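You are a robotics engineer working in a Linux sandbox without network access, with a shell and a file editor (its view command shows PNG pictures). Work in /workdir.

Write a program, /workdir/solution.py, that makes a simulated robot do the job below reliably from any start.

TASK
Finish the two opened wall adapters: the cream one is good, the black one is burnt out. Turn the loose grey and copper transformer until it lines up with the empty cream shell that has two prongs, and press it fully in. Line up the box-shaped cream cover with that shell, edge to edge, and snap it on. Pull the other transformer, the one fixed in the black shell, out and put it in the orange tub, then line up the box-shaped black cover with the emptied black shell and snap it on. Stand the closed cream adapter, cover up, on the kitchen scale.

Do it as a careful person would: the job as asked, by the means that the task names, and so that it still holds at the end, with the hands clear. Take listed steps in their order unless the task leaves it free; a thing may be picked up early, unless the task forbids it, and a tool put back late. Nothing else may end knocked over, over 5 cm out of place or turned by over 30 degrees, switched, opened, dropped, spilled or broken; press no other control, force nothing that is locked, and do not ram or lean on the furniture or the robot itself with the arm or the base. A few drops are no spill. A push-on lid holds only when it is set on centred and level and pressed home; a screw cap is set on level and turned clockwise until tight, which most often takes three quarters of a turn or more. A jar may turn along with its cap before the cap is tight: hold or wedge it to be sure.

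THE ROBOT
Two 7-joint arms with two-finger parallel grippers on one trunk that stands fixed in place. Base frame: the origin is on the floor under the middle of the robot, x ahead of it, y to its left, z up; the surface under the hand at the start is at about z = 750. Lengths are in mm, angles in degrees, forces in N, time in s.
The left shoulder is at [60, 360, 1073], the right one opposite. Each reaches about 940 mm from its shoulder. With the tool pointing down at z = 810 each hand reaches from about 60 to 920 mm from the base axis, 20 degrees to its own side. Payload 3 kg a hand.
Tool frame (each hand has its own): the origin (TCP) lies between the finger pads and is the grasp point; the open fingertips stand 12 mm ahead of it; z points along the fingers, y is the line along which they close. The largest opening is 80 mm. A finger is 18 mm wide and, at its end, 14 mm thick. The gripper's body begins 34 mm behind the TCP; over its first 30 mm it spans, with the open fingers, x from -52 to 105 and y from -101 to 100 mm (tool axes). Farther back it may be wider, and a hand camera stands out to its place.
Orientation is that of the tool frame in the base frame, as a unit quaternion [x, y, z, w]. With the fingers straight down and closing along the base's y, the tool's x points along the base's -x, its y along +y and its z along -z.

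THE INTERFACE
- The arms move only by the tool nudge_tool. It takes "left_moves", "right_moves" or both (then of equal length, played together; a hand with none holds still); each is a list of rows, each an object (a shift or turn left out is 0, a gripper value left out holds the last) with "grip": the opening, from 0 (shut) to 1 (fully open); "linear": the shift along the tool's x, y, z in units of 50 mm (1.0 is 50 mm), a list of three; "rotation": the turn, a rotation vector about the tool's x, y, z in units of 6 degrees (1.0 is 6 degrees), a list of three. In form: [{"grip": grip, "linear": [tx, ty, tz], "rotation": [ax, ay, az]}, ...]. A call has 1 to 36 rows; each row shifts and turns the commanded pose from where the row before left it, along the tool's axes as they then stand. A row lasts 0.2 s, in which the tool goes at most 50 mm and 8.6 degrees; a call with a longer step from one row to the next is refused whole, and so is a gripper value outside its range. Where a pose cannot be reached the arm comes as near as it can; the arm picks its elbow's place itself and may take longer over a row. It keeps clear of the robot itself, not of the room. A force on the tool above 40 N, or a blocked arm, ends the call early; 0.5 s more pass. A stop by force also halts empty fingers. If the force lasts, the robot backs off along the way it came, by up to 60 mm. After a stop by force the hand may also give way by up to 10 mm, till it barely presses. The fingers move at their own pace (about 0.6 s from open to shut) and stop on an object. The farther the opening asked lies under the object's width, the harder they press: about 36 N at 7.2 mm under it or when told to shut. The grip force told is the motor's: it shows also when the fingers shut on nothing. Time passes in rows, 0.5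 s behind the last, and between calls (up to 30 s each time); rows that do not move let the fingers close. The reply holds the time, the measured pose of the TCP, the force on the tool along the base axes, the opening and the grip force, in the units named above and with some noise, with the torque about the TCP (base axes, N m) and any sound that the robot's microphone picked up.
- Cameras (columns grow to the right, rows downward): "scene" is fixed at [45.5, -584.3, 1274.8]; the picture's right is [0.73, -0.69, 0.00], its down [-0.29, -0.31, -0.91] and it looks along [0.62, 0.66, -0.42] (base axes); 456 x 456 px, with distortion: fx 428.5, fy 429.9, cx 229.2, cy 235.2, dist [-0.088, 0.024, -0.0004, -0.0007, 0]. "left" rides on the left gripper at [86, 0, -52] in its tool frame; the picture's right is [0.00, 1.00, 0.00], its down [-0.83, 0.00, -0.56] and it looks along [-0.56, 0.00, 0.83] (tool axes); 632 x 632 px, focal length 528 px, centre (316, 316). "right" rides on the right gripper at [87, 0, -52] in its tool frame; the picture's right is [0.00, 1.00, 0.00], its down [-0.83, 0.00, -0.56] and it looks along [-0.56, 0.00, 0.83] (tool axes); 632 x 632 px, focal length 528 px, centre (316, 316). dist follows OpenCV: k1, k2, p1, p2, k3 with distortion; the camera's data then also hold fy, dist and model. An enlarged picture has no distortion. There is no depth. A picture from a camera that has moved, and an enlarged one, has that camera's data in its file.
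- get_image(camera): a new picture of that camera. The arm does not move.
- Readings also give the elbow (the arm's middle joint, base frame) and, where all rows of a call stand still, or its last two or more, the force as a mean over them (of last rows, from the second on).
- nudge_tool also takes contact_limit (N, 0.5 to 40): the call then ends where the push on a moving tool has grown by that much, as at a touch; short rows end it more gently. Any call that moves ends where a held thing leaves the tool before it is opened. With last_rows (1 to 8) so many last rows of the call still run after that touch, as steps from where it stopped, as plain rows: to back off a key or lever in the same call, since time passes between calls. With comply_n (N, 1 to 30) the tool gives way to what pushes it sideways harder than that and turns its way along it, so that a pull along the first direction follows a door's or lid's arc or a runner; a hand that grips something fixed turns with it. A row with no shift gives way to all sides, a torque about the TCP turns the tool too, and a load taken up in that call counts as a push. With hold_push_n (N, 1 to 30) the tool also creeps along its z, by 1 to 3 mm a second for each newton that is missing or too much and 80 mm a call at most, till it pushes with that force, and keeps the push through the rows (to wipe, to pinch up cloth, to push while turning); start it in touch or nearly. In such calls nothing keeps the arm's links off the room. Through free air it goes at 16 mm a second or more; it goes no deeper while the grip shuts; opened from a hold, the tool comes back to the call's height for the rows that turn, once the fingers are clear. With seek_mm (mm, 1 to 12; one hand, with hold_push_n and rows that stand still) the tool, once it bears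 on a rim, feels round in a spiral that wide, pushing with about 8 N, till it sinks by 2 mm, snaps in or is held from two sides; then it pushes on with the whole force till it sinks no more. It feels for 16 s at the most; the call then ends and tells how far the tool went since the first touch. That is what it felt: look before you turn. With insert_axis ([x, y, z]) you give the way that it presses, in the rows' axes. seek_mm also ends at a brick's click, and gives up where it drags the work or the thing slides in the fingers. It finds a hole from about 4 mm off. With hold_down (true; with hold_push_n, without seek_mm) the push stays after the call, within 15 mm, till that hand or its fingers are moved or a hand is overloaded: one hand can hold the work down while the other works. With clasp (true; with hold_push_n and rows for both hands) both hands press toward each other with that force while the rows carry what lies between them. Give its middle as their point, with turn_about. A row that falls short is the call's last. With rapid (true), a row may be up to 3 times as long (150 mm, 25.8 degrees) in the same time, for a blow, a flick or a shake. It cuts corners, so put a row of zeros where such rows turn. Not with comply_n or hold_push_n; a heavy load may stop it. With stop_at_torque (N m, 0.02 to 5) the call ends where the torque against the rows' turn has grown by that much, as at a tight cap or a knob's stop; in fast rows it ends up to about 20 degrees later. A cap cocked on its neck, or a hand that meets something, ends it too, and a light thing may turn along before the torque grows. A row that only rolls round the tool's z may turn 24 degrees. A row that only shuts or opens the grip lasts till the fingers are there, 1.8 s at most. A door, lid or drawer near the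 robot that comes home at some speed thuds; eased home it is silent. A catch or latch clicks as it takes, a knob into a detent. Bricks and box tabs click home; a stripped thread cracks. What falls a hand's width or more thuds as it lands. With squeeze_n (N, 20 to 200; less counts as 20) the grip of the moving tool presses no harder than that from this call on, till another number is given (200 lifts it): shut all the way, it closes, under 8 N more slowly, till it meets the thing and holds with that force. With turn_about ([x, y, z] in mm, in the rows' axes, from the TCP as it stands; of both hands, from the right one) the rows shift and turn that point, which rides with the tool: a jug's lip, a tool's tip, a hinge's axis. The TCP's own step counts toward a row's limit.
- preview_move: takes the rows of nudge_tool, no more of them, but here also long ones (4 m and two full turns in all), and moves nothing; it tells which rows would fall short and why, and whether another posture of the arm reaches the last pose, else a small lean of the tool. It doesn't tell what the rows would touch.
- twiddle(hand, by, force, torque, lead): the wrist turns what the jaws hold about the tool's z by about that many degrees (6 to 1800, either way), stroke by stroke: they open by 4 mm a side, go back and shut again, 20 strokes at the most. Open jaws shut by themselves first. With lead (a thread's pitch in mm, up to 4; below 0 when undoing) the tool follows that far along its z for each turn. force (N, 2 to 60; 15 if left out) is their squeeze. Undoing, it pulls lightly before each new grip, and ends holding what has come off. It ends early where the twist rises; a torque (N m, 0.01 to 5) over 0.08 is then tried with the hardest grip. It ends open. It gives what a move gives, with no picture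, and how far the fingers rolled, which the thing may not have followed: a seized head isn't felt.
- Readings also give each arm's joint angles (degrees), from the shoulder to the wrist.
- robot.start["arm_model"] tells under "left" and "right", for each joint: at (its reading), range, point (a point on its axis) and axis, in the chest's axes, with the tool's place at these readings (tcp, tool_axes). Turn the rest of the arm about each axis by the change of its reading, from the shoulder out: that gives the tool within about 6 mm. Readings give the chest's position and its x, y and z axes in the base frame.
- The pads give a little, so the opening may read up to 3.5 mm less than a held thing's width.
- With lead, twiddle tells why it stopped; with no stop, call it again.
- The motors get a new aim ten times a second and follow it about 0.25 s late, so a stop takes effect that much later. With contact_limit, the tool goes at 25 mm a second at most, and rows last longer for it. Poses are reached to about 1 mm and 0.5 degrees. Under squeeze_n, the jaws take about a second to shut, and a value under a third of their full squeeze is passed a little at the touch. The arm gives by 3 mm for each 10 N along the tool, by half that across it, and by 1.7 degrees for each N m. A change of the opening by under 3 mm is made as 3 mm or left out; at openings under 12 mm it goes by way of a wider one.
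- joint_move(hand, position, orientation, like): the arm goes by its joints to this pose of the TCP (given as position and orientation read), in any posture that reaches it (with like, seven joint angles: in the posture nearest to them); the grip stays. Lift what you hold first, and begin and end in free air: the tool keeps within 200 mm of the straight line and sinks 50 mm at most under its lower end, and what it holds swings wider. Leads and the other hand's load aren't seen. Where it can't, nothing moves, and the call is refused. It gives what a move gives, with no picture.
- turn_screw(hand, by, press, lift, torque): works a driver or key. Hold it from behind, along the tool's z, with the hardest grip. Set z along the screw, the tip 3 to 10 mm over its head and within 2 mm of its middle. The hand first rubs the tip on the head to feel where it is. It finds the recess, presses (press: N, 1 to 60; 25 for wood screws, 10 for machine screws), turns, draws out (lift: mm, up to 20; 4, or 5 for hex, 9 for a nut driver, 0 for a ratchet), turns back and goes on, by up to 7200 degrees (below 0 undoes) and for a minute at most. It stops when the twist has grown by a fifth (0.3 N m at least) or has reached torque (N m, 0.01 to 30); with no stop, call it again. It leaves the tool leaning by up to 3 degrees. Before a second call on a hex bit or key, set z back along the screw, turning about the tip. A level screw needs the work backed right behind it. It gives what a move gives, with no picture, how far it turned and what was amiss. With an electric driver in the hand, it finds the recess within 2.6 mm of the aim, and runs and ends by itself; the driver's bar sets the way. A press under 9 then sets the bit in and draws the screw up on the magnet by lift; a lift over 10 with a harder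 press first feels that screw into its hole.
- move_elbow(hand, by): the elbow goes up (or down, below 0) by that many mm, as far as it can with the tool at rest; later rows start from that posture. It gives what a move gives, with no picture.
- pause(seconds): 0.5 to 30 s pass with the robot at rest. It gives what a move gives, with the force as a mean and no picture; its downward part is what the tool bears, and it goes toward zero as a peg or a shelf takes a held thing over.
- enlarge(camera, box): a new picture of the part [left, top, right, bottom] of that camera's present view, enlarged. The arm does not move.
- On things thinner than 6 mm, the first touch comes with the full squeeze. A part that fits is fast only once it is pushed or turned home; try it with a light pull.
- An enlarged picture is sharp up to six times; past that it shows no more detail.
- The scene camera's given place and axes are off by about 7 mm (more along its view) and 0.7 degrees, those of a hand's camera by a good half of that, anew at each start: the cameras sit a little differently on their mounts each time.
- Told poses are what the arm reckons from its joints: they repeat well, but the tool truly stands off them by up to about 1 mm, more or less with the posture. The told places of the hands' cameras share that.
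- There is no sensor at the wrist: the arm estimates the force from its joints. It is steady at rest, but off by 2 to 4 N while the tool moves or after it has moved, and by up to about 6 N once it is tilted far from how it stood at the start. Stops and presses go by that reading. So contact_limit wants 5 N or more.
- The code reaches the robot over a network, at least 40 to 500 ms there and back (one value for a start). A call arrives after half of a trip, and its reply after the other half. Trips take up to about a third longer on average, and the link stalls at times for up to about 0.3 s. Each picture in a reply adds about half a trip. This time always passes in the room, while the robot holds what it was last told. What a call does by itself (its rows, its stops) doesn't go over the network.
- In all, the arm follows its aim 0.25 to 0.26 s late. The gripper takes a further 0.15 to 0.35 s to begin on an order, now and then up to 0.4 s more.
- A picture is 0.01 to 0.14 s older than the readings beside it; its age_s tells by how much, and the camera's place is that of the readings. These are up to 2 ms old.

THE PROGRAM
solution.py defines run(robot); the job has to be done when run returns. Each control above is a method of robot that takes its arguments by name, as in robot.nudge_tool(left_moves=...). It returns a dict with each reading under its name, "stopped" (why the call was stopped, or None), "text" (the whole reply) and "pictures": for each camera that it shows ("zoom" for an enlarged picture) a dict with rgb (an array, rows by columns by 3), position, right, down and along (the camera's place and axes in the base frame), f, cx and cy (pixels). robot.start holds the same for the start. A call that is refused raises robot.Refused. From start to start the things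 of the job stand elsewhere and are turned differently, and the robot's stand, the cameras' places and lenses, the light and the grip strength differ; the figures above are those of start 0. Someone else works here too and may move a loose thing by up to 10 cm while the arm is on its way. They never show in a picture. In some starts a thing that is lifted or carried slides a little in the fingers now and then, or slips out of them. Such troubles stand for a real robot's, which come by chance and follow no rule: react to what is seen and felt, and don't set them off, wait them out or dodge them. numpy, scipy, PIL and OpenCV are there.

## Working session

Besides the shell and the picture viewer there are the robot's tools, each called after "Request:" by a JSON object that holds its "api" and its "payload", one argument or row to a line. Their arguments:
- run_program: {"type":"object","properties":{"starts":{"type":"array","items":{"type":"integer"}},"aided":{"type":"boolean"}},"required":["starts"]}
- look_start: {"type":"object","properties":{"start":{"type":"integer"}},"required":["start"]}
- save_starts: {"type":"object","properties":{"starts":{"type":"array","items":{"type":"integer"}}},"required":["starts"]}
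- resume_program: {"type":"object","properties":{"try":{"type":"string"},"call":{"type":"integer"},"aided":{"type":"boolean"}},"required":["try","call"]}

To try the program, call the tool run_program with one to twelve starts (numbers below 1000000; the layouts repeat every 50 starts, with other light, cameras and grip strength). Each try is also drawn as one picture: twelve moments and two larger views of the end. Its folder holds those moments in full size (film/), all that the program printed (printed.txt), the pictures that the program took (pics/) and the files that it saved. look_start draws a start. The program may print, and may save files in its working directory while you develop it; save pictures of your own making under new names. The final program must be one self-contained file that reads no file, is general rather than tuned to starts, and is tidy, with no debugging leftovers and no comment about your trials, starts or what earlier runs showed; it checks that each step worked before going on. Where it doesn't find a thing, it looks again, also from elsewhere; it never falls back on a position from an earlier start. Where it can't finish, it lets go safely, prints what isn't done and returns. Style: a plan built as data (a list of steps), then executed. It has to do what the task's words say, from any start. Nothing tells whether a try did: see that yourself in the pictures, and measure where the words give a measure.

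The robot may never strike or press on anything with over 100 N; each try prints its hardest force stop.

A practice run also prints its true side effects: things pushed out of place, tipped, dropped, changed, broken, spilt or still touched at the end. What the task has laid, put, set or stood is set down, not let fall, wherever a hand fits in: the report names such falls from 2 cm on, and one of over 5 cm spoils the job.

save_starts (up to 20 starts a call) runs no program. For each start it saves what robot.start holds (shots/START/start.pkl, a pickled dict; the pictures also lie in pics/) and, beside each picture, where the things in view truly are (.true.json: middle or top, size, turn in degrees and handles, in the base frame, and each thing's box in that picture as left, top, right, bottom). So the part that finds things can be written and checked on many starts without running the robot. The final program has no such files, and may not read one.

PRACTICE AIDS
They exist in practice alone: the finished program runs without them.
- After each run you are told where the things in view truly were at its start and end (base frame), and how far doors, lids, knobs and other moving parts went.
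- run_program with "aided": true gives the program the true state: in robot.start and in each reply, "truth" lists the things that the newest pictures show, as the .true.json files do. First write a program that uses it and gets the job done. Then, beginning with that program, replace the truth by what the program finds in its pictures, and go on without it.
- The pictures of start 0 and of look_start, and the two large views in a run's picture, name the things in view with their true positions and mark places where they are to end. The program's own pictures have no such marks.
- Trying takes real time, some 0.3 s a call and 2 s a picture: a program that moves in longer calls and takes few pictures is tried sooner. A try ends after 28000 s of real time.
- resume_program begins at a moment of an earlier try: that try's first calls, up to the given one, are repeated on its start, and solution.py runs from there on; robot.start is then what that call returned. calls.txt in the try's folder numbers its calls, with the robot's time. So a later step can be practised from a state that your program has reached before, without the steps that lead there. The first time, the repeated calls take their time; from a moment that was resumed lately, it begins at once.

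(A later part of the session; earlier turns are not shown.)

```bash
cd /workdir && ls && wc -l src/*.py && cat build.sh lg.sh mv.sh ed.py && cat src/a_geometry.py src/b_shapes.py
```

```text
__pycache__
ba.pkl
ba.py
build.sh
devlib.py
ed.py
geo.py
lay.py
lg.sh
mode.txt
mont.py
mv.sh
my
pics
probe_head.py
runs
shots
solution.py
src
start0
t1.py
t10.py
t11.py
t12.py
t13.py
t2.py
t3.py
t4.py
t5.py
t6.py
t7.py
t8.py
t9.py
vis.py
vt.py
   78 src/a_geometry.py
  187 src/b_shapes.py
  289 src/c_vision.py
  129 src/d_arms.py
  130 src/e_bench.py
  339 src/f_worker.py
  252 src/g_job.py
   78 src/z_dev.py
 1482 total
#!/bin/sh
cd /workdir
if [ "$1" = final ]; then cat src/[a-y]_*.py > solution.py; else cat src/[a-z]_*.py > solution.py; fi
python -c "import solution" && wc -l solution.py
#!/bin/sh
# log without the motion lines
grep -v '^\[[0-9]*\]     \|  look ' /workdir/runs/$1*/log.txt | cut -c1-${2:-190}
#!/bin/sh
awk -F'[][]' -v a=$2 -v b=$3 '$2>=a && $2<=b' /workdir/runs/$1*/log.txt | sed 's/stopped in row \([0-9]*\) ([a-z]* hand)/STOP\1/; s/the force on the tool changed by as much as was asked; the commanded pose now lies on the row.s line, as far [a-z ]*/touch/' | cut -c1-${4:-170}
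def sub(f, a, b):
    f = f if '/' in f else __import__('glob').glob(f'/workdir/src/{f}_*.py')[0]
    s = open(f).read(); assert s.count(a) == 1, (f, s.count(a), a); open(f, 'w').write(s.replace(a, b))
def between(f, a, b, new):
    """Replace from the start of a up to the start of b."""
    f = __import__('glob').glob(f'/workdir/src/{f}_*.py')[0]
    s = open(f).read(); assert s.count(a) == 1, (f, s.count(a), a)
    i = s.index(a); j = s.index(b, i + 1) if b else len(s)
    open(f, 'w').write(s[:i] + new + s[j:])
"""Finish two opened wall adapters with a two-armed robot.

The job is the list PLAN at the end of this file. Things are found by fitting solid models to
the hand cameras' pictures, and every grasp and every set-down begins with a fresh look.
Lengths are in mm, angles in degrees, forces in N. Poses are 4 x 4 matrices in the base frame.
"""
import functools
import itertools
from dataclasses import dataclass, field

import cv2
import numpy as np
from scipy.optimize import least_squares, linear_sum_assignment
from scipy.spatial import ConvexHull
from scipy.spatial.transform import Rotation

TABLE = 750.0


class Trouble(Exception):
    """An action did not work out; it may be tried again."""


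# ---------------------------------------------------------------------------------------- poses

def shift(x=0.0, y=0.0, z=0.0):
    pose = np.eye(4)
    pose[:3, 3] = x, y, z
    return pose


def turn(x=0.0, y=0.0, z=0.0):
    """The pose of a rotation vector."""
    pose = np.eye(4)
    pose[:3, :3] = cv2.Rodrigues(np.radians([x, y, z]).astype(float))[0]
    return pose


def twist(values):
    return shift(*values[:3]) @ turn(*values[3:])


def invert(pose):
    return np.linalg.inv(pose)


def transform(pose, points):
    return points @ pose[:3, :3].T + pose[:3, 3]


def rotation_vector(pose):
    return Rotation.from_matrix(pose[:3, :3]).as_rotvec(degrees=True)


def heading(pose):
    """The turn about the vertical, read from the pose's y axis."""
    return np.degrees(np.arctan2(-pose[0, 1], pose[1, 1]))


def lean(pose):
    return np.degrees(np.arccos(np.clip(pose[2, 2], -1, 1)))


def apart(a, b):
    """The distance and the angle between two poses."""
    return np.linalg.norm(a[:3, 3] - b[:3, 3]), np.linalg.norm(rotation_vector(invert(a) @ b))


def within(a, b, distance, angle):
    d, t = apart(a, b)
    return d <= distance and t <= angle


def pointing_down(yaw=0.0, tilt=0.0):
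    """Fingers down. At yaw 0 the camera is on the robot's side; a positive tilt raises it."""
    return turn(z=yaw) @ turn(y=180 + tilt)


# --------------------------------------------------------------------------------------- shapes

MAT = (56, 47, 40)
CREAM = (205, 175, 138)
BLACK = (35, 32, 29)


class Solid:
    """A convex piece of one colour, perhaps with another one cut out of it as a cavity.

    The edges of traced pieces are looked for in pictures.
    """

    def __init__(self, corners, colour, traced=True, cavity=None):
        self.corners = np.array(corners, float)
        self.colour = np.array(colour, float)
        self.traced, self.cavity = traced, cavity
        self.hull = ConvexHull(self.corners)
        self.planes = np.unique(self.hull.equations.round(5), axis=0)

    def crossing(self, start, rays):
        """How far along each ray the piece begins and ends, and its normals there."""
        normals = self.planes[:, :3]
        slope = rays @ normals.T + 1e-12
        reach = -(normals @ start + self.planes[:, 3]) / slope
        entries, exits = np.where(slope < 0, reach, -np.inf), np.where(slope > 0, reach, np.inf)
        return entries.max(1), exits.min(1), normals[entries.argmax(1)], normals[exits.argmin(1)]

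    def surface(self, start, rays):
        """How far along each ray the surface lies (infinite at a miss), its normal and its colour."""
        entry, end, normal, _ = self.crossing(start, rays)
        colour = np.tile(self.colour, (len(rays), 1))
        if self.cavity:
            mouth, wall, _, outward = self.cavity.crossing(start, rays)
            inside = (mouth <= entry) & (entry < wall)
            entry[inside], normal[inside], colour[inside] = wall[inside], -outward[inside], self.cavity.colour
        return np.where((entry > 0) & (entry < end), entry, np.inf), normal, colour

    def edge_pieces(self, length):
        """Short pieces of the edges: middle, half length as a vector, the two faces' normals."""
        normals = self.hull.equations[:, :3]
        for face, (vertices, neighbours) in enumerate(zip(self.hull.simplices, self.hull.neighbors)):
            for k, other in enumerate(neighbours):
                a, b = self.corners[np.delete(vertices, k)]
                size = np.linalg.norm(b - a)
                if other > face and size > 1.3 and normals[face] @ normals[other] < 0.9999:
                    count = int(np.ceil(size / length))
                    for i in range(count):
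                        yield (a + (b - a) * (i + 0.5) / count, (b - a) / count / 2,
                               normals[face], normals[other])


class Shape:
    """A thing's model. Its origin is the middle of its underside; it is gripped along its x.

    It looks much the same after a half turn about the point (0, pivot).
    """

    def __init__(self, solids, piece=5.0, pivot=0.0):
        self.solids, self.pivot = solids, pivot
        self.corners = np.vstack([s.corners for s in solids])
        self.low, self.high = self.corners.min(0), self.corners.max(0)
        traced = [s for solid in solids for s in (solid, solid.cavity) if s and s.traced]
        self.edges = np.array([edge for solid in traced for edge in solid.edge_pieces(piece)])

    def joined(self, other, pose, traced=True):
        """This shape with another one fixed to it at a pose in this one's frame."""
        return Shape(self.solids + [Solid(transform(pose, s.corners), s.colour, s.traced and traced)
                                    for s in other.solids], pivot=other.pivot)


def box(x, y, z, colour, **options):
    return Solid(list(itertools.product(x, y, z)), colour, **options)


def rounded(levels, colour, centre=(0, 0), **options):
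    """A piece with rounded corners; each level is (z, half width, half length, corner radius)."""
    arc = np.radians([0, 30, 60, 90])
    return Solid([(centre[0] + sx * (hx - r + r * np.cos(a)), centre[1] + sy * (hy - r + r * np.sin(a)), z)
                  for z, hx, hy, r in levels for a in arc for sx in (-1, 1) for sy in (-1, 1)],
                 colour, **options)


def patch(hx, hy, r, z, colour, **options):
    """A mark on a level face."""
    return rounded([(z - 0.2, hx, hy, r), (z, hx, hy, r)], colour, **options)


def wire(a, b, z, colour):
    return Solid([(x + dx, y + dy, h) for x, y in (a, b) for dx in (-0.6, 0.6) for dy in (-0.6, 0.6)
                  for h in (z, z + 1.2)], colour, traced=False)


def transformer_shape():
    flange, red = (200, 170, 132), (135, 48, 35)
    return Shape([
        box((-10.6, 10.6), (-23.1, 23.1), (0, 37.9), (90, 77, 66)),
        box((-22.1, 22.1), (-16.2, 16.2), (31.8, 33), flange),
        box((-22, 22), (-16, 16), (5, 6.2), (130, 105, 80), traced=False),
        rounded([(z, 20.5, 14.5, 6) for z in (6.2, 31.8)], (205, 115, 62), traced=False),
        box((-18.8, 18.8), (23.3, 24.8), (5, 29.8), (125, 84, 44)),
        Solid([(8.5 + 4.6 * np.cos(a), y, 19.5 + 4.6 * np.sin(a)) for a in np.arange(8) * np.pi / 4
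               for y in (24.8, 33.3)], (42, 52, 82), traced=False),
        wire((-18, 11.5), (-13, 4.5), 33, red), wire((-13, 0), (-18, -11.5), 33, red),
        wire((18, 11.5), (13, 0), 33, (165, 120, 40)), wire((13, -4.5), (18, -11.5), 33, (50, 52, 72))])


def shell_shape(colour, inside, rim_shows):
    prongs = [box((-47, -30), (y - 0.8, y + 0.8), (8, 14.2), (128, 112, 95)) for y in (5.65, 18.35)]
    cavity = rounded([(z, 28.5, 38.5, 3.5) for z in (3, 21.6)], inside, traced=rim_shows)
    return Shape([
        rounded([(0, 29, 39, 3.3), (2.3, 31, 41, 5.3), (21.5, 31, 41, 5.3)], colour, cavity=cavity),
        box((-3.5, 3.5), (40, 47), (8, 15), colour, traced=False), *prongs])


def cover_shape(colour, label, ink, pivot):
    lines = [box((-17.8, 17.8), (y - h, y + h), (30, 30.1), ink)
             for y, h in ((-4.37, 1.95), (-13.16, 1.55), (-22, 1.7))]
    return Shape([
        rounded([(0, 31, 41, 5.7), (26, 29.3, 39.4, 5.7), (29, 27.9, 38, 4.7), (30, 26, 36, 2.7)], colour),
        box((-22.1, 22.1), (-29.2, 1), (29.9, 30.05), label), *lines], pivot=pivot)


def tub_shape():
    cavity = rounded([(4, 74, 91, 8), (65.1, 80, 97.2, 10)], (135, 62, 42), traced=False)
    return Shape([rounded([(0, 77, 94, 10), (61, 82.5, 100, 12)], (105, 48, 32), traced=False, cavity=cavity),
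                  rounded([(z, 86, 103.3, 16) for z in (61, 65)], (150, 75, 50), cavity=cavity)], piece=14)


TRANSFORMER = transformer_shape()
CREAM_SHELL = shell_shape(CREAM, (150, 128, 100), rim_shows=False)
BLACK_SHELL = shell_shape(BLACK, (34, 30, 27), rim_shows=True)
CREAM_COVER = cover_shape(CREAM, (195, 168, 132), (150, 126, 98), pivot=0.0)
BLACK_COVER = cover_shape(BLACK, (50, 45, 41), (97, 86, 74), pivot=-13.2)
TUB = tub_shape()
SCALE = Shape([rounded([(0, 83, 108, 18), (16, 85, 110, 20), (18, 83.5, 108.5, 19)], (205, 188, 175)),
               patch(29, 13, 0.5, 18.05, (150, 145, 115), centre=(0, -86)),
               patch(9, 9, 8.9, 18.05, (80, 70, 64), centre=(55, -86))], piece=14)

TRANSFORMER_SEAT = shift(z=3)   # in a shell's frame
COVER_SEAT = shift(z=22)
TUB_FLOOR = 4.0
SCALE_PAN = shift(0, 18, 18)


def gripper_boxes(opening):
    """The gripper as boxes in the tool frame, (x range, y range, z range) each; fingers first."""
    gap = opening / 2
    finger = [((-9, 9), (gap, gap + 14), (-6, 12)), ((-10, 10), (gap + 2, gap + 24), (-23, -5)),
              ((-10, 10), (gap + 10, gap + 28), (-35, -21))]
    fingers = [(x, (s * y[0], s * y[1]), z) for s in (-1, 1) for x, y, z in finger]
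    return fingers + [((-19, 19), (-101, 101), (-60, -34)), ((-27, 27), (-101, 101), (-92, -60)),
                      ((-31, 31), (-90, 90), (-108, -92)), ((-44, 44), (-44, 44), (-250, -108)),
                      ((-52, -30), (-16, 16), (-85, -45)), ((30, 85), (-6, 6), (-92, -66)),
                      ((76, 108), (-13, 13), (-80, -48))]


def box_frame(ranges):
    """Points along the edges of a box."""
    lines = [np.linspace(a, b, int(abs(b - a) / 7) + 2) for a, b in ranges]
    return np.vstack([list(itertools.product(*[lines[k] if k == along else ranges[k] for k in range(3)]))
                      for along in range(3)])


@functools.cache
def gripper_frame(opening):
    return np.vstack([box_frame(ranges) for ranges in gripper_boxes(opening)])


def cast(origin, rays, placed):
    """Follow rays into placed shapes: the depth, colour and index of what each ray meets."""
    depth = np.full(len(rays), np.inf)
    colour = np.tile(np.array(MAT, float), (len(rays), 1))
    owner = np.full(len(rays), -1)
    for index, (shape, pose) in enumerate(placed):
        start, local = transform(invert(pose), origin), rays @ pose[:3, :3]
        to_middle = (shape.low + shape.high) / 2 - start
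        miss = np.linalg.norm(np.cross(local, to_middle), axis=1) / np.linalg.norm(local, axis=1)
        near = np.flatnonzero(miss < np.linalg.norm(shape.high - shape.low) / 2)
        for solid in shape.solids if len(near) else ():
            reach, normal, tint = solid.surface(start, local[near])
            hit = reach < depth[near]
            depth[near[hit]], owner[near[hit]] = reach[hit], index
            colour[near[hit]] = tint[hit] * (0.58 + 0.42 * normal[hit] @ pose[2, :3])[:, None]
    return depth, colour, owner
```

```bash
cd /workdir && cat src/c_vision.py src/d_arms.py
```

```text
# --------------------------------------------------------------------------------------- vision

# Freedoms of a pose: 0 to 2 are along its x, y and z, 3 to 5 about them.
ON_TABLE = (0, 1, 5)
LEVEL = (0, 1, 2, 5)
SLIDING = (1, 2, 3)
ALL_FREEDOMS = tuple(range(6))
HUE = 2.5


def told_camera(picture):
    pose = np.eye(4)
    pose[:3] = np.column_stack([picture[key] for key in ("right", "down", "along", "position")])
    return pose


class View:
    """One picture of a hand camera."""

    def __init__(self, picture, tool, opening, mount):
        self.rgb = np.asarray(picture["rgb"], np.float32)
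        self.focal = picture["f"]
        self.centre = np.array([picture["cx"], picture["cy"]]) - 0.5
        self.told, self.tool, self.opening = told_camera(picture), tool, opening
        self.remount(mount)

    def remount(self, mount):
        """Apply the correction of the camera's told place, and mark what the fingers hide."""
        self.camera = self.told @ mount
        self.origin = self.camera[:3, 3]
        self.open_view = np.ones(self.rgb.shape[:2], np.float32)
        for ranges in gripper_boxes(self.opening)[:6]:
            corners = transform(self.tool, np.array(list(itertools.product(*ranges)), float))
            cv2.fillConvexPoly(self.open_view, cv2.convexHull(self.project(corners).astype(np.int32)), 0)

    def project(self, points, camera=None):
        camera = self.camera if camera is None else camera
        local = (points - camera[:3, 3]) @ camera[:3, :3]
        return self.centre + self.focal * local[..., :2] / np.maximum(local[..., 2:], 1.0)

    def rays(self, pixels):
        """Rays scaled so that a distance along them is the depth in the picture."""
        return np.column_stack([(pixels - self.centre) / self.focal, np.ones(len(pixels))]) @ self.camera[:3, :3].T

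    def depth(self, points):
        return (points - self.origin) @ self.camera[:3, 2]

    def sample(self, pixels, image=None):
        image = self.rgb if image is None else image
        grid = np.clip(pixels, -9, 9999).astype(np.float32).reshape(pixels.shape[0], -1, 2)
        values = cv2.remap(image, grid, None, cv2.INTER_LINEAR)
        return values.reshape(pixels.shape[:-1] + image.shape[2:])

    def sees(self, pixels):
        return self.sample(pixels, self.open_view) > 0.99

    def plan_view(self, xs, ys, z, cell, others):
        """The level plane at height z seen from above (rows along y), and where nothing hides it."""
        unhidden = cv2.erode(self.open_view, np.ones((21, 21)))
        for shape, pose in others:
            corners = transform(pose, shape.corners)
            if self.depth(corners).min() > 20:
                outline = cv2.convexHull(self.project(corners).astype(np.int32))
                cv2.fillConvexPoly(unhidden, outline, 0)
                cv2.polylines(unhidden, [outline], True, 0, 15)
        pixels = self.project(np.stack([*np.meshgrid(xs, ys), np.full((len(ys), len(xs)), z)], -1))
        blur = 0.4 * cell * self.focal / max(self.origin[2] - z, 80)
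        return self.sample(pixels, cv2.GaussianBlur(self.rgb, (0, 0), blur)), self.sample(pixels, unhidden) > 0.99

    def covered(self, z, cell):
        """Grid lines over the part of the plane at height z that the picture shows well."""
        rays = self.rays(np.array(list(itertools.product(np.linspace(0, self.rgb.shape[0], 5), repeat=2))))
        drop = self.origin[2] - z
        spots = self.origin[:2] + rays[:, :2] * (drop / np.maximum(-rays[:, 2:], 0.45))
        return [np.arange(a, b, cell) for a, b in zip(spots.min(0), spots.max(0))]


def stepped(pose, freedoms, values):
    """A pose moved in its own axes along some of its six freedoms."""
    full = np.zeros(6)
    full[list(freedoms)] = values
    return pose @ twist(full)


class Outline:
    """The edges that a placed shape should show, and the picture's contrast across each of them."""

    def __init__(self, view, shape, pose, others, reach):
        self.view, self.pose = view, pose
        middle, half, first, second = shape.edges.transpose(1, 0, 2)
        toward = transform(invert(pose), view.origin) - middle
        faces = np.stack([(first * toward).sum(1) > 0, (second * toward).sum(1) > 0])
        keep = (faces[0] != faces[1]) | (faces[0] & ((first * second).sum(1) < 0.3))
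        middle, half = middle[keep], half[keep]
        points = transform(pose, middle)
        pixels = view.project(points)
        along = view.project(transform(pose, middle + half)) - pixels
        length = np.linalg.norm(along, axis=1) + 1e-6
        across = along[:, ::-1] * [1, -1] / length[:, None]
        probes = np.vstack([pixels + 0.7 * across, pixels - 0.7 * across])
        depth, colour, owner = cast(view.origin, view.rays(probes), [(shape, pose), *others])
        depth, colour, owner = depth.reshape(2, -1), colour.reshape(2, -1, 3), owner.reshape(2, -1)
        step = colour[0] - colour[1]
        contrast = np.linalg.norm(step, axis=1) / np.linalg.norm(colour.mean(0), axis=1)
        keep = ((depth.min(0) > view.depth(points) - 4) & (owner == 0).any(0) & (contrast > 0.25)
                & (length > 1) & view.sees(pixels + along) & view.sees(pixels - along))
        self.points, self.pixels, self.across = middle[keep], pixels[keep], across[keep]
        self.length = 2 * np.linalg.norm(half[keep], axis=1)
        if keep.sum() < 8:
            raise Trouble("too little of the thing is in view")
        self.scale = view.focal / np.median(view.depth(points[keep]))
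        span = int(max(reach * self.scale, 3)) + 3
        self.offsets = np.arange(-span, span + 1)
        grid = (self.pixels[:, None, None] + self.offsets[:, None, None] * self.across[:, None, None]
                + np.linspace(-0.8, 0.8, 7)[:, None] * along[keep][:, None, None])
        unit = np.abs(step[keep]) / np.abs(step[keep]).sum(1, keepdims=True)
        profile = np.einsum("nsc,nc->ns", view.sample(grid).mean(2), unit).astype(np.float32)
        slope = np.gradient(cv2.GaussianBlur(profile, (7, 1), 0.9), axis=1) * np.sign(step[keep].sum(1))[:, None]
        level = profile[:, span - 3:span + 4].mean(1, keepdims=True) + 10
        self.response = slope / level / (0.25 * contrast[keep][:, None])

    def misfit(self, pose, camera=None):
        """How far across its edge each point moves, in pixels, with another pose or camera."""
        return ((self.view.project(transform(pose, self.points), camera) - self.pixels) * self.across).sum(1)

    def best_on_grid(self, freedoms, ranges):
        """The pose, out of a grid along three freedoms, whose edges meet the most contrast."""
        moves = np.array([self.misfit(stepped(self.pose, freedoms, step)) for step in np.eye(3)])
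        grid = np.array(list(itertools.product(*[np.linspace(-r, r, 15) for r in ranges])))
        width = 2 * int(0.5 * self.scale * ranges[0] / 7) + 1
        support = cv2.dilate(np.tanh(2 * self.response).astype(np.float32), np.ones((1, width)))
        columns = np.clip(np.rint(grid @ moves).astype(int) - self.offsets[0], 0, len(self.offsets) - 1)
        total = support[np.arange(len(self.points)), columns] @ self.length / self.length.sum()
        total -= 0.02 * ((grid / ranges) ** 2).sum(1)
        return stepped(self.pose, freedoms, grid[total.argmax()])

    def peaks(self):
        """Where across each edge the picture has its step, and how far to trust that."""
        inner = self.response[:, 3:-3]
        column = (inner * (1 - 0.3 * (self.offsets[3:-3] / self.offsets[-4]) ** 2)).argmax(1) + 3
        a, b, c = (self.response[np.arange(len(column)), column + k] for k in (-1, 0, 1))
        is_peak = (b >= a) & (b >= c) & (b > 0.1)
        offset = self.offsets[column] + np.where(is_peak, 0.5 * (a - c) / np.minimum(a - 2 * b + c, -1e-6), 0)
        return offset, is_peak * np.tanh(2 * b) * self.length / self.length.max()

    def refined(self, freedoms):
        """The best fitting pose, and the share of the edges that it finds in the picture."""
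        offset, trust = self.peaks()
        moves = np.array([self.misfit(stepped(self.pose, freedoms, 0.1 * s)) * 10 for s in np.eye(len(freedoms))]).T
        step = np.zeros(len(freedoms))
        for softness in (3.0, 2.0, 1.2, 0.8, 0.8):
            weight = trust / (1 + ((moves @ step - offset) / softness) ** 2)
            step = np.linalg.solve(moves.T @ (weight[:, None] * moves) + 0.5 * np.eye(len(step)),
                                   moves.T @ (weight * offset))
        found = (np.abs(moves @ step - offset) < max(1.0, 0.5 * self.scale)) & (trust > 0)
        return stepped(self.pose, freedoms, step), self.length @ found / self.length.sum()


def fit(view, shape, pose, others, coarse=ON_TABLE, fine=ON_TABLE, ranges=(6.0, 6.0, 7.0)):
    """Draw a roughly known pose onto the picture's edges; gives it and the share of edges found."""
    size = np.abs(shape.corners[:, :2]).max()
    outline = Outline(view, shape, pose, others, ranges[0] + size * np.radians(ranges[2]))
    pose = outline.best_on_grid(coarse, np.array(ranges))
    for reach in (1.6, 1.0, 0.8):
        pose, share = Outline(view, shape, pose, others, reach).refined(fine)
    return pose, share


def tones(rgb):
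    """Colours on a logarithmic scale, with their hue brought out."""
    logs = np.log(np.asarray(rgb, np.float32) + 12)
    grey = logs.mean(-1, keepdims=True)
    return grey + HUE * (logs - grey)


def likeness(view, shape, pose, others):
    """How well the picture's colours follow the placed shape's (up to 1), and the share in view."""
    hull = cv2.convexHull(view.project(transform(pose, shape.corners)).astype(np.float32))
    pitch = max(np.sqrt(cv2.contourArea(hull) / 3000), 1.0)
    low, high = hull[:, 0].min(0) - 6 * pitch, hull[:, 0].max(0) + 6 * pitch
    pixels = np.stack(np.meshgrid(*[np.arange(a, b, pitch) for a, b in zip(low, high)]), -1)
    _, colour, owner = cast(view.origin, view.rays(pixels.reshape(-1, 2)), [(shape, pose), *others])
    own = (owner == 0).reshape(pixels.shape[:2])
    seen = view.sees(pixels)
    near = (cv2.dilate(own.astype(np.uint8), np.ones((9, 9))) > 0) & seen
    if (own & seen).sum() < 100:
        return 0.0, 0.0
    shown = view.sample(pixels, cv2.GaussianBlur(view.rgb, (0, 0), 0.4 * pitch))
    drawn = colour.reshape(shown.shape)
    a, b = (tones(cv2.GaussianBlur(image.astype(np.float32), (0, 0), 0.7))[near] for image in (drawn, shown))
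    a, b = a - a.mean(0), b - b.mean(0)
    gain = np.sqrt((b * b).sum() / (a * a).sum())
    match = (a * b).sum() / np.sqrt((a * a).sum() * (b * b).sum() + 1e-9)
    return match * min(1.0, 1.8 * gain, 2.2 / gain), (own & seen).sum() * pitch ** 2 / cv2.contourArea(hull)


def candidates(view, shape, resting, others, count):
    """Poses at which a resting shape, shifted and turned on the table, resembles the picture."""
    resting = shift(*-resting[:2, 3]) @ resting
    corners = transform(resting, shape.corners)
    top = corners[:, 2].max() - 3
    cell = (np.linalg.norm(corners[:, :2], axis=1).max() + 3) / 24
    axis = np.arange(-48.5, 49) * cell / 2
    above = np.array([0, 0, 5000.0])
    spots = np.stack([*np.meshgrid(axis, axis), np.full((98, 98), top)], -1)
    drawn = cast(above, spots.reshape(-1, 3) - above, [(shape, resting)])[1].reshape(98, 98, 3).astype(np.float32)
    drawn = tones(cv2.GaussianBlur(cv2.resize(drawn, (49, 49), interpolation=cv2.INTER_AREA), (0, 0), 0.6))
    xs, ys = view.covered(top, cell)
    shown, seen = view.plan_view(xs, ys, top, cell, others)
    if seen.sum() < 400:
        return
    shown = tones(np.where(seen[..., None], shown, np.percentile(shown[seen], 35, axis=0)))
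    disc = (np.hypot(*np.mgrid[-24:25, -24:25]) <= 24).astype(np.float32)
    mean = cv2.filter2D(shown, -1, disc / disc.sum())
    spread = np.sqrt((cv2.filter2D(shown * shown, -1, disc / disc.sum()) - mean * mean).sum(2) + 0.02)
    padded = cv2.copyMakeBorder(shown, 24, 24, 24, 24, cv2.BORDER_REFLECT_101)
    yaws, scores = np.arange(0, 360, 10), []
    for yaw in yaws:
        pattern = cv2.warpAffine(drawn, cv2.getRotationMatrix2D((24, 24), -float(yaw), 1), (49, 49),
                                 borderMode=cv2.BORDER_REPLICATE)
        pattern = (pattern - pattern[disc > 0].mean(0)) * disc[..., None]
        scores.append(cv2.matchTemplate(padded, pattern / np.linalg.norm(pattern), cv2.TM_CCORR))
    best, which = np.max(scores, 0) * seen / spread / np.sqrt(disc.sum()), np.argmax(scores, 0)
    for _ in range(count):
        row, column = np.unravel_index(best.argmax(), best.shape)
        if best[row, column] < 0.25:
            return
        yield best[row, column], shift(xs[column], ys[row]) @ turn(z=yaws[which[row, column]]) @ resting
        cv2.circle(best, (int(column), int(row)), 14, 0, -1)


@dataclass
class Match:
    """A shape's fitted pose, how well it explains the picture (up to 1), and its share in view."""
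    pose: np.ndarray
    score: float = 0.0
    visible: float = 0.0


def examine(view, shape, pose, others, **options):
    try:
        pose, share = fit(view, shape, pose, others, **options)
    except Trouble:
        return Match(pose)
    alike, visible = likeness(view, shape, pose, others)
    return Match(pose, 0.5 * (alike + share), visible)


def examine_both_ways(view, shape, pose, others, doubt=0.0, **options):
    """The better match of a pose and of its half turn; the half turn has to win by the doubt."""
    first = examine(view, shape, pose, others, **options)
    second = examine(view, shape, first.pose @ shift(y=2 * shape.pivot) @ turn(z=180), others, **options)
    return second if second.score > first.score + doubt else first


def search(views, shape, resting, others):
    """The likeliest matches of a resting shape anywhere in some pictures, the best one first."""
    leads = [(worth, view, pose) for view in views for worth, pose in candidates(view, shape, resting, others, 3)]
    leads.sort(key=lambda lead: -lead[0])
    matches = []
    for _, view, pose in leads[:3 + len(views)]:
        match = examine_both_ways(view, shape, pose, others, fine=LEVEL)
        ray = match.pose[:3, 3] - view.origin
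        match.pose = shift(*ray * (resting[2, 3] - match.pose[2, 3]) / ray[2]) @ match.pose
        match.score *= min(1.0, 0.3 + 0.8 * match.visible)
        matches.append(match)
    return sorted(matches, key=lambda match: -match.score)


def calibrated(views, shape, pose, others):
    """The camera's mount and the thing's pose that best suit several views, and the misfit in pixels."""
    fits = [fit(view, shape, pose, others, ranges=(10.0, 10.0, 7.0))[0] for view in views]
    fits = [fit(view, shape, rough, others, fine=ALL_FREEDOMS, ranges=(2.0, 2.0, 1.0))[0]
            for view, rough in zip(views, fits)]
    outlines = [Outline(view, shape, own, others, 1.0) for view, own in zip(views, fits)]
    offsets, trust = (np.concatenate(part) for part in zip(*[outline.peaks() for outline in outlines]))

    def misfits(values):
        mount, moved = twist(values[:6]), stepped(pose, ON_TABLE, values[6:])
        return np.concatenate([outline.misfit(moved, outline.view.told @ mount) for outline in outlines]) - offsets

    def residuals(values):
        return np.concatenate([np.sqrt(trust) * misfits(values), values[:6] / [4, 4, 4, 0.5, 0.5, 0.5]])

    values = least_squares(residuals, np.zeros(9), loss="soft_l1").x
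    values = least_squares(residuals, values, loss="cauchy", f_scale=0.8).x
    return twist(values[:6]), stepped(pose, ON_TABLE, values[6:]), np.median(np.abs(misfits(values))[trust > 0])


# ----------------------------------------------------------------------------------------- arms

class Hand:
    """One arm: its latest readings, what it holds, what it can reach, and its straight moves."""

    def __init__(self, arms, name, start):
        self.arms, self.name = arms, name
        self.side = 1 if name == "right" else -1
        self.shoulder = np.add(start["chest position"], start["arm_model"][name]["point"][0])
        self.rest = shift(400, -480 * self.side, 1050) @ pointing_down()
        self.mount = np.eye(4)
        self.load = None      # the thing held
        self.hold = None      # the tool's pose in that thing's frame
        self.shunned = []     # poses that it has failed to get to
        self.read(start)
        self.lens = invert(self.pose) @ told_camera(start["pictures"][name])

    def read(self, reply):
        self.pose = shift(*reply[f"{self.name}_position"])
        self.pose[:3, :3] = Rotation.from_quat(reply[f"{self.name}_orientation"]).as_matrix()
        self.opening = reply[f"{self.name}_gripper_width"]
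        self.force = np.array(reply[f"{self.name}_wrist_force"])
        if self.load:
            self.load.pose = self.pose @ invert(self.hold)

    def look(self):
        picture = self.arms.call("get_image", camera=self.name)["pictures"][self.name]
        return View(picture, self.pose, self.opening, self.mount)

    def bearing(self, point):
        return np.degrees(np.arctan2(point[1] - self.shoulder[1], point[0] - self.shoulder[0]))

    def roll(self, pose):
        """How far the wrist is rolled at a pose."""
        return (self.side * (heading(pose) - self.bearing(pose[:3, 3])) + 135) % 360 - 135

    def facing(self, point, distance, roll, tilt):
        """The pose from which the camera looks straight at a point."""
        down = pointing_down(self.bearing(point) + self.side * roll, tilt)
        return shift(*point) @ down @ shift(*-self.lens[:3, 3] - distance * self.lens[:3, 2])

    def strain(self, pose):
        """How near a pose is to the arm's limits: 0 when it is easy, infinite when out of reach."""
        wrist = pose[:3, 3] - 207 * pose[:3, 2] - self.shoulder
        along = wrist @ pose[:3, 2]
        stretch = np.hypot(along, np.linalg.norm(wrist - along * pose[:3, 2]) - 88)
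        roll = abs(self.roll(pose) - 45) / 147
        if not 130 < stretch < 705 or roll > 1:
            return np.inf
        across = max(0.0, self.side * pose[1, 3] + 50) / 150
        failed = sum(within(pose, other, 80, 10) for other in self.shunned)
        return (max(0.0, stretch - 620) / 60) ** 2 + 2 * roll ** 6 + across ** 2 + 5 * failed

    def effort(self, goal):
        """A measure of the way from here to a pose."""
        return abs(self.roll(goal) - self.roll(self.pose)) / 120 + apart(self.pose, goal)[0] / 600

    def path(self, goal, pace):
        """Poses along the straight way to a goal, turning the way round that the wrist allows."""
        ends = self.pose, goal
        yaws = [self.bearing(pose[:3, 3]) + self.side * self.roll(pose) for pose in ends]
        leaning, last = (turn(z=-yaw) @ shift(*-pose[:3, 3]) @ pose for yaw, pose in zip(yaws, ends))
        bend = rotation_vector(invert(leaning) @ last)
        way, swing = goal[:3, 3] - self.pose[:3, 3], yaws[1] - yaws[0]
        count = int(max(np.linalg.norm(way) / pace, np.hypot(swing, np.linalg.norm(bend)) / 7.5)) + 1
        return [shift(*self.pose[:3, 3] + f * way) @ turn(z=yaws[0] + f * swing) @ leaning @ turn(*f * bend)
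                for f in np.linspace(0, 1, count + 1)]

    def command(self, rows, **options):
        reply = self.arms.call("nudge_tool", **{f"{self.name}_moves": rows}, **options)
        if self.load and self.opening < self.load.grip.width - 12:
            thing, self.load = self.load, None
            thing.astray = True
            raise Trouble(f"the {thing.name} slipped out of the fingers")
        return reply

    def move(self, goal, pace=None, touch=None):
        """Go straight to a pose. Given a force, stop at such a touch; tells whether there was one."""
        options = {"contact_limit": touch} if touch else {}
        leaving = goal[2, 3] > self.pose[2, 3] + 20 and within(self.pose, goal, 100, 5)
        for _ in range(4):
            path = self.path(goal, pace or (20.0 if self.load else 40.0))
            rows = [{"linear": (step[:3, 3] / 50).tolist(), "rotation": (rotation_vector(step) / 6).tolist()}
                    for step in (invert(a) @ b for a, b in zip(path, path[1:]))]
            reply = self.command(rows[:36], **options)
            stop = reply["stopped"]
            if stop and touch and "force" in stop:
                return True
            if stop and not leaving and "left the tool" not in stop:
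                break
            if not stop and len(rows) <= 36:
                if "out of reach" in reply["text"] and not within(self.pose, goal, 6, 3):
                    break
                return False
        self.shunned.append(goal)
        raise Trouble(f"the {self.name} hand did not get where it was sent ({stop or 'out of reach'})")

    def set_opening(self, opening):
        """Move the fingers, and wait until they stand still."""
        for _ in range(4):
            before = self.opening
            self.command([{"grip": opening / 80}])
            if abs(self.opening - opening) < 1.5 or abs(self.opening - before) < 0.3:
                return


class Arms:
    """The robot's controls, with both hands and the sounds heard so far."""

    def __init__(self, robot):
        self.robot = robot
        self.sounds = ""
        self.right, self.left = self.hands = [Hand(self, name, robot.start) for name in ("right", "left")]

    def other(self, hand):
        return self.left if hand is self.right else self.right

    def call(self, control, **arguments):
        try:
            reply = getattr(self.robot, control)(**arguments)
        except self.robot.Refused as refusal:
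            raise Trouble(f"{control} was refused ({refusal})") from refusal
        self.sounds += "".join(line for line in reply["text"].splitlines() if line.startswith("heard"))
        if "left_position" in reply:
            for hand in self.hands:
                hand.read(reply)
        return reply
```

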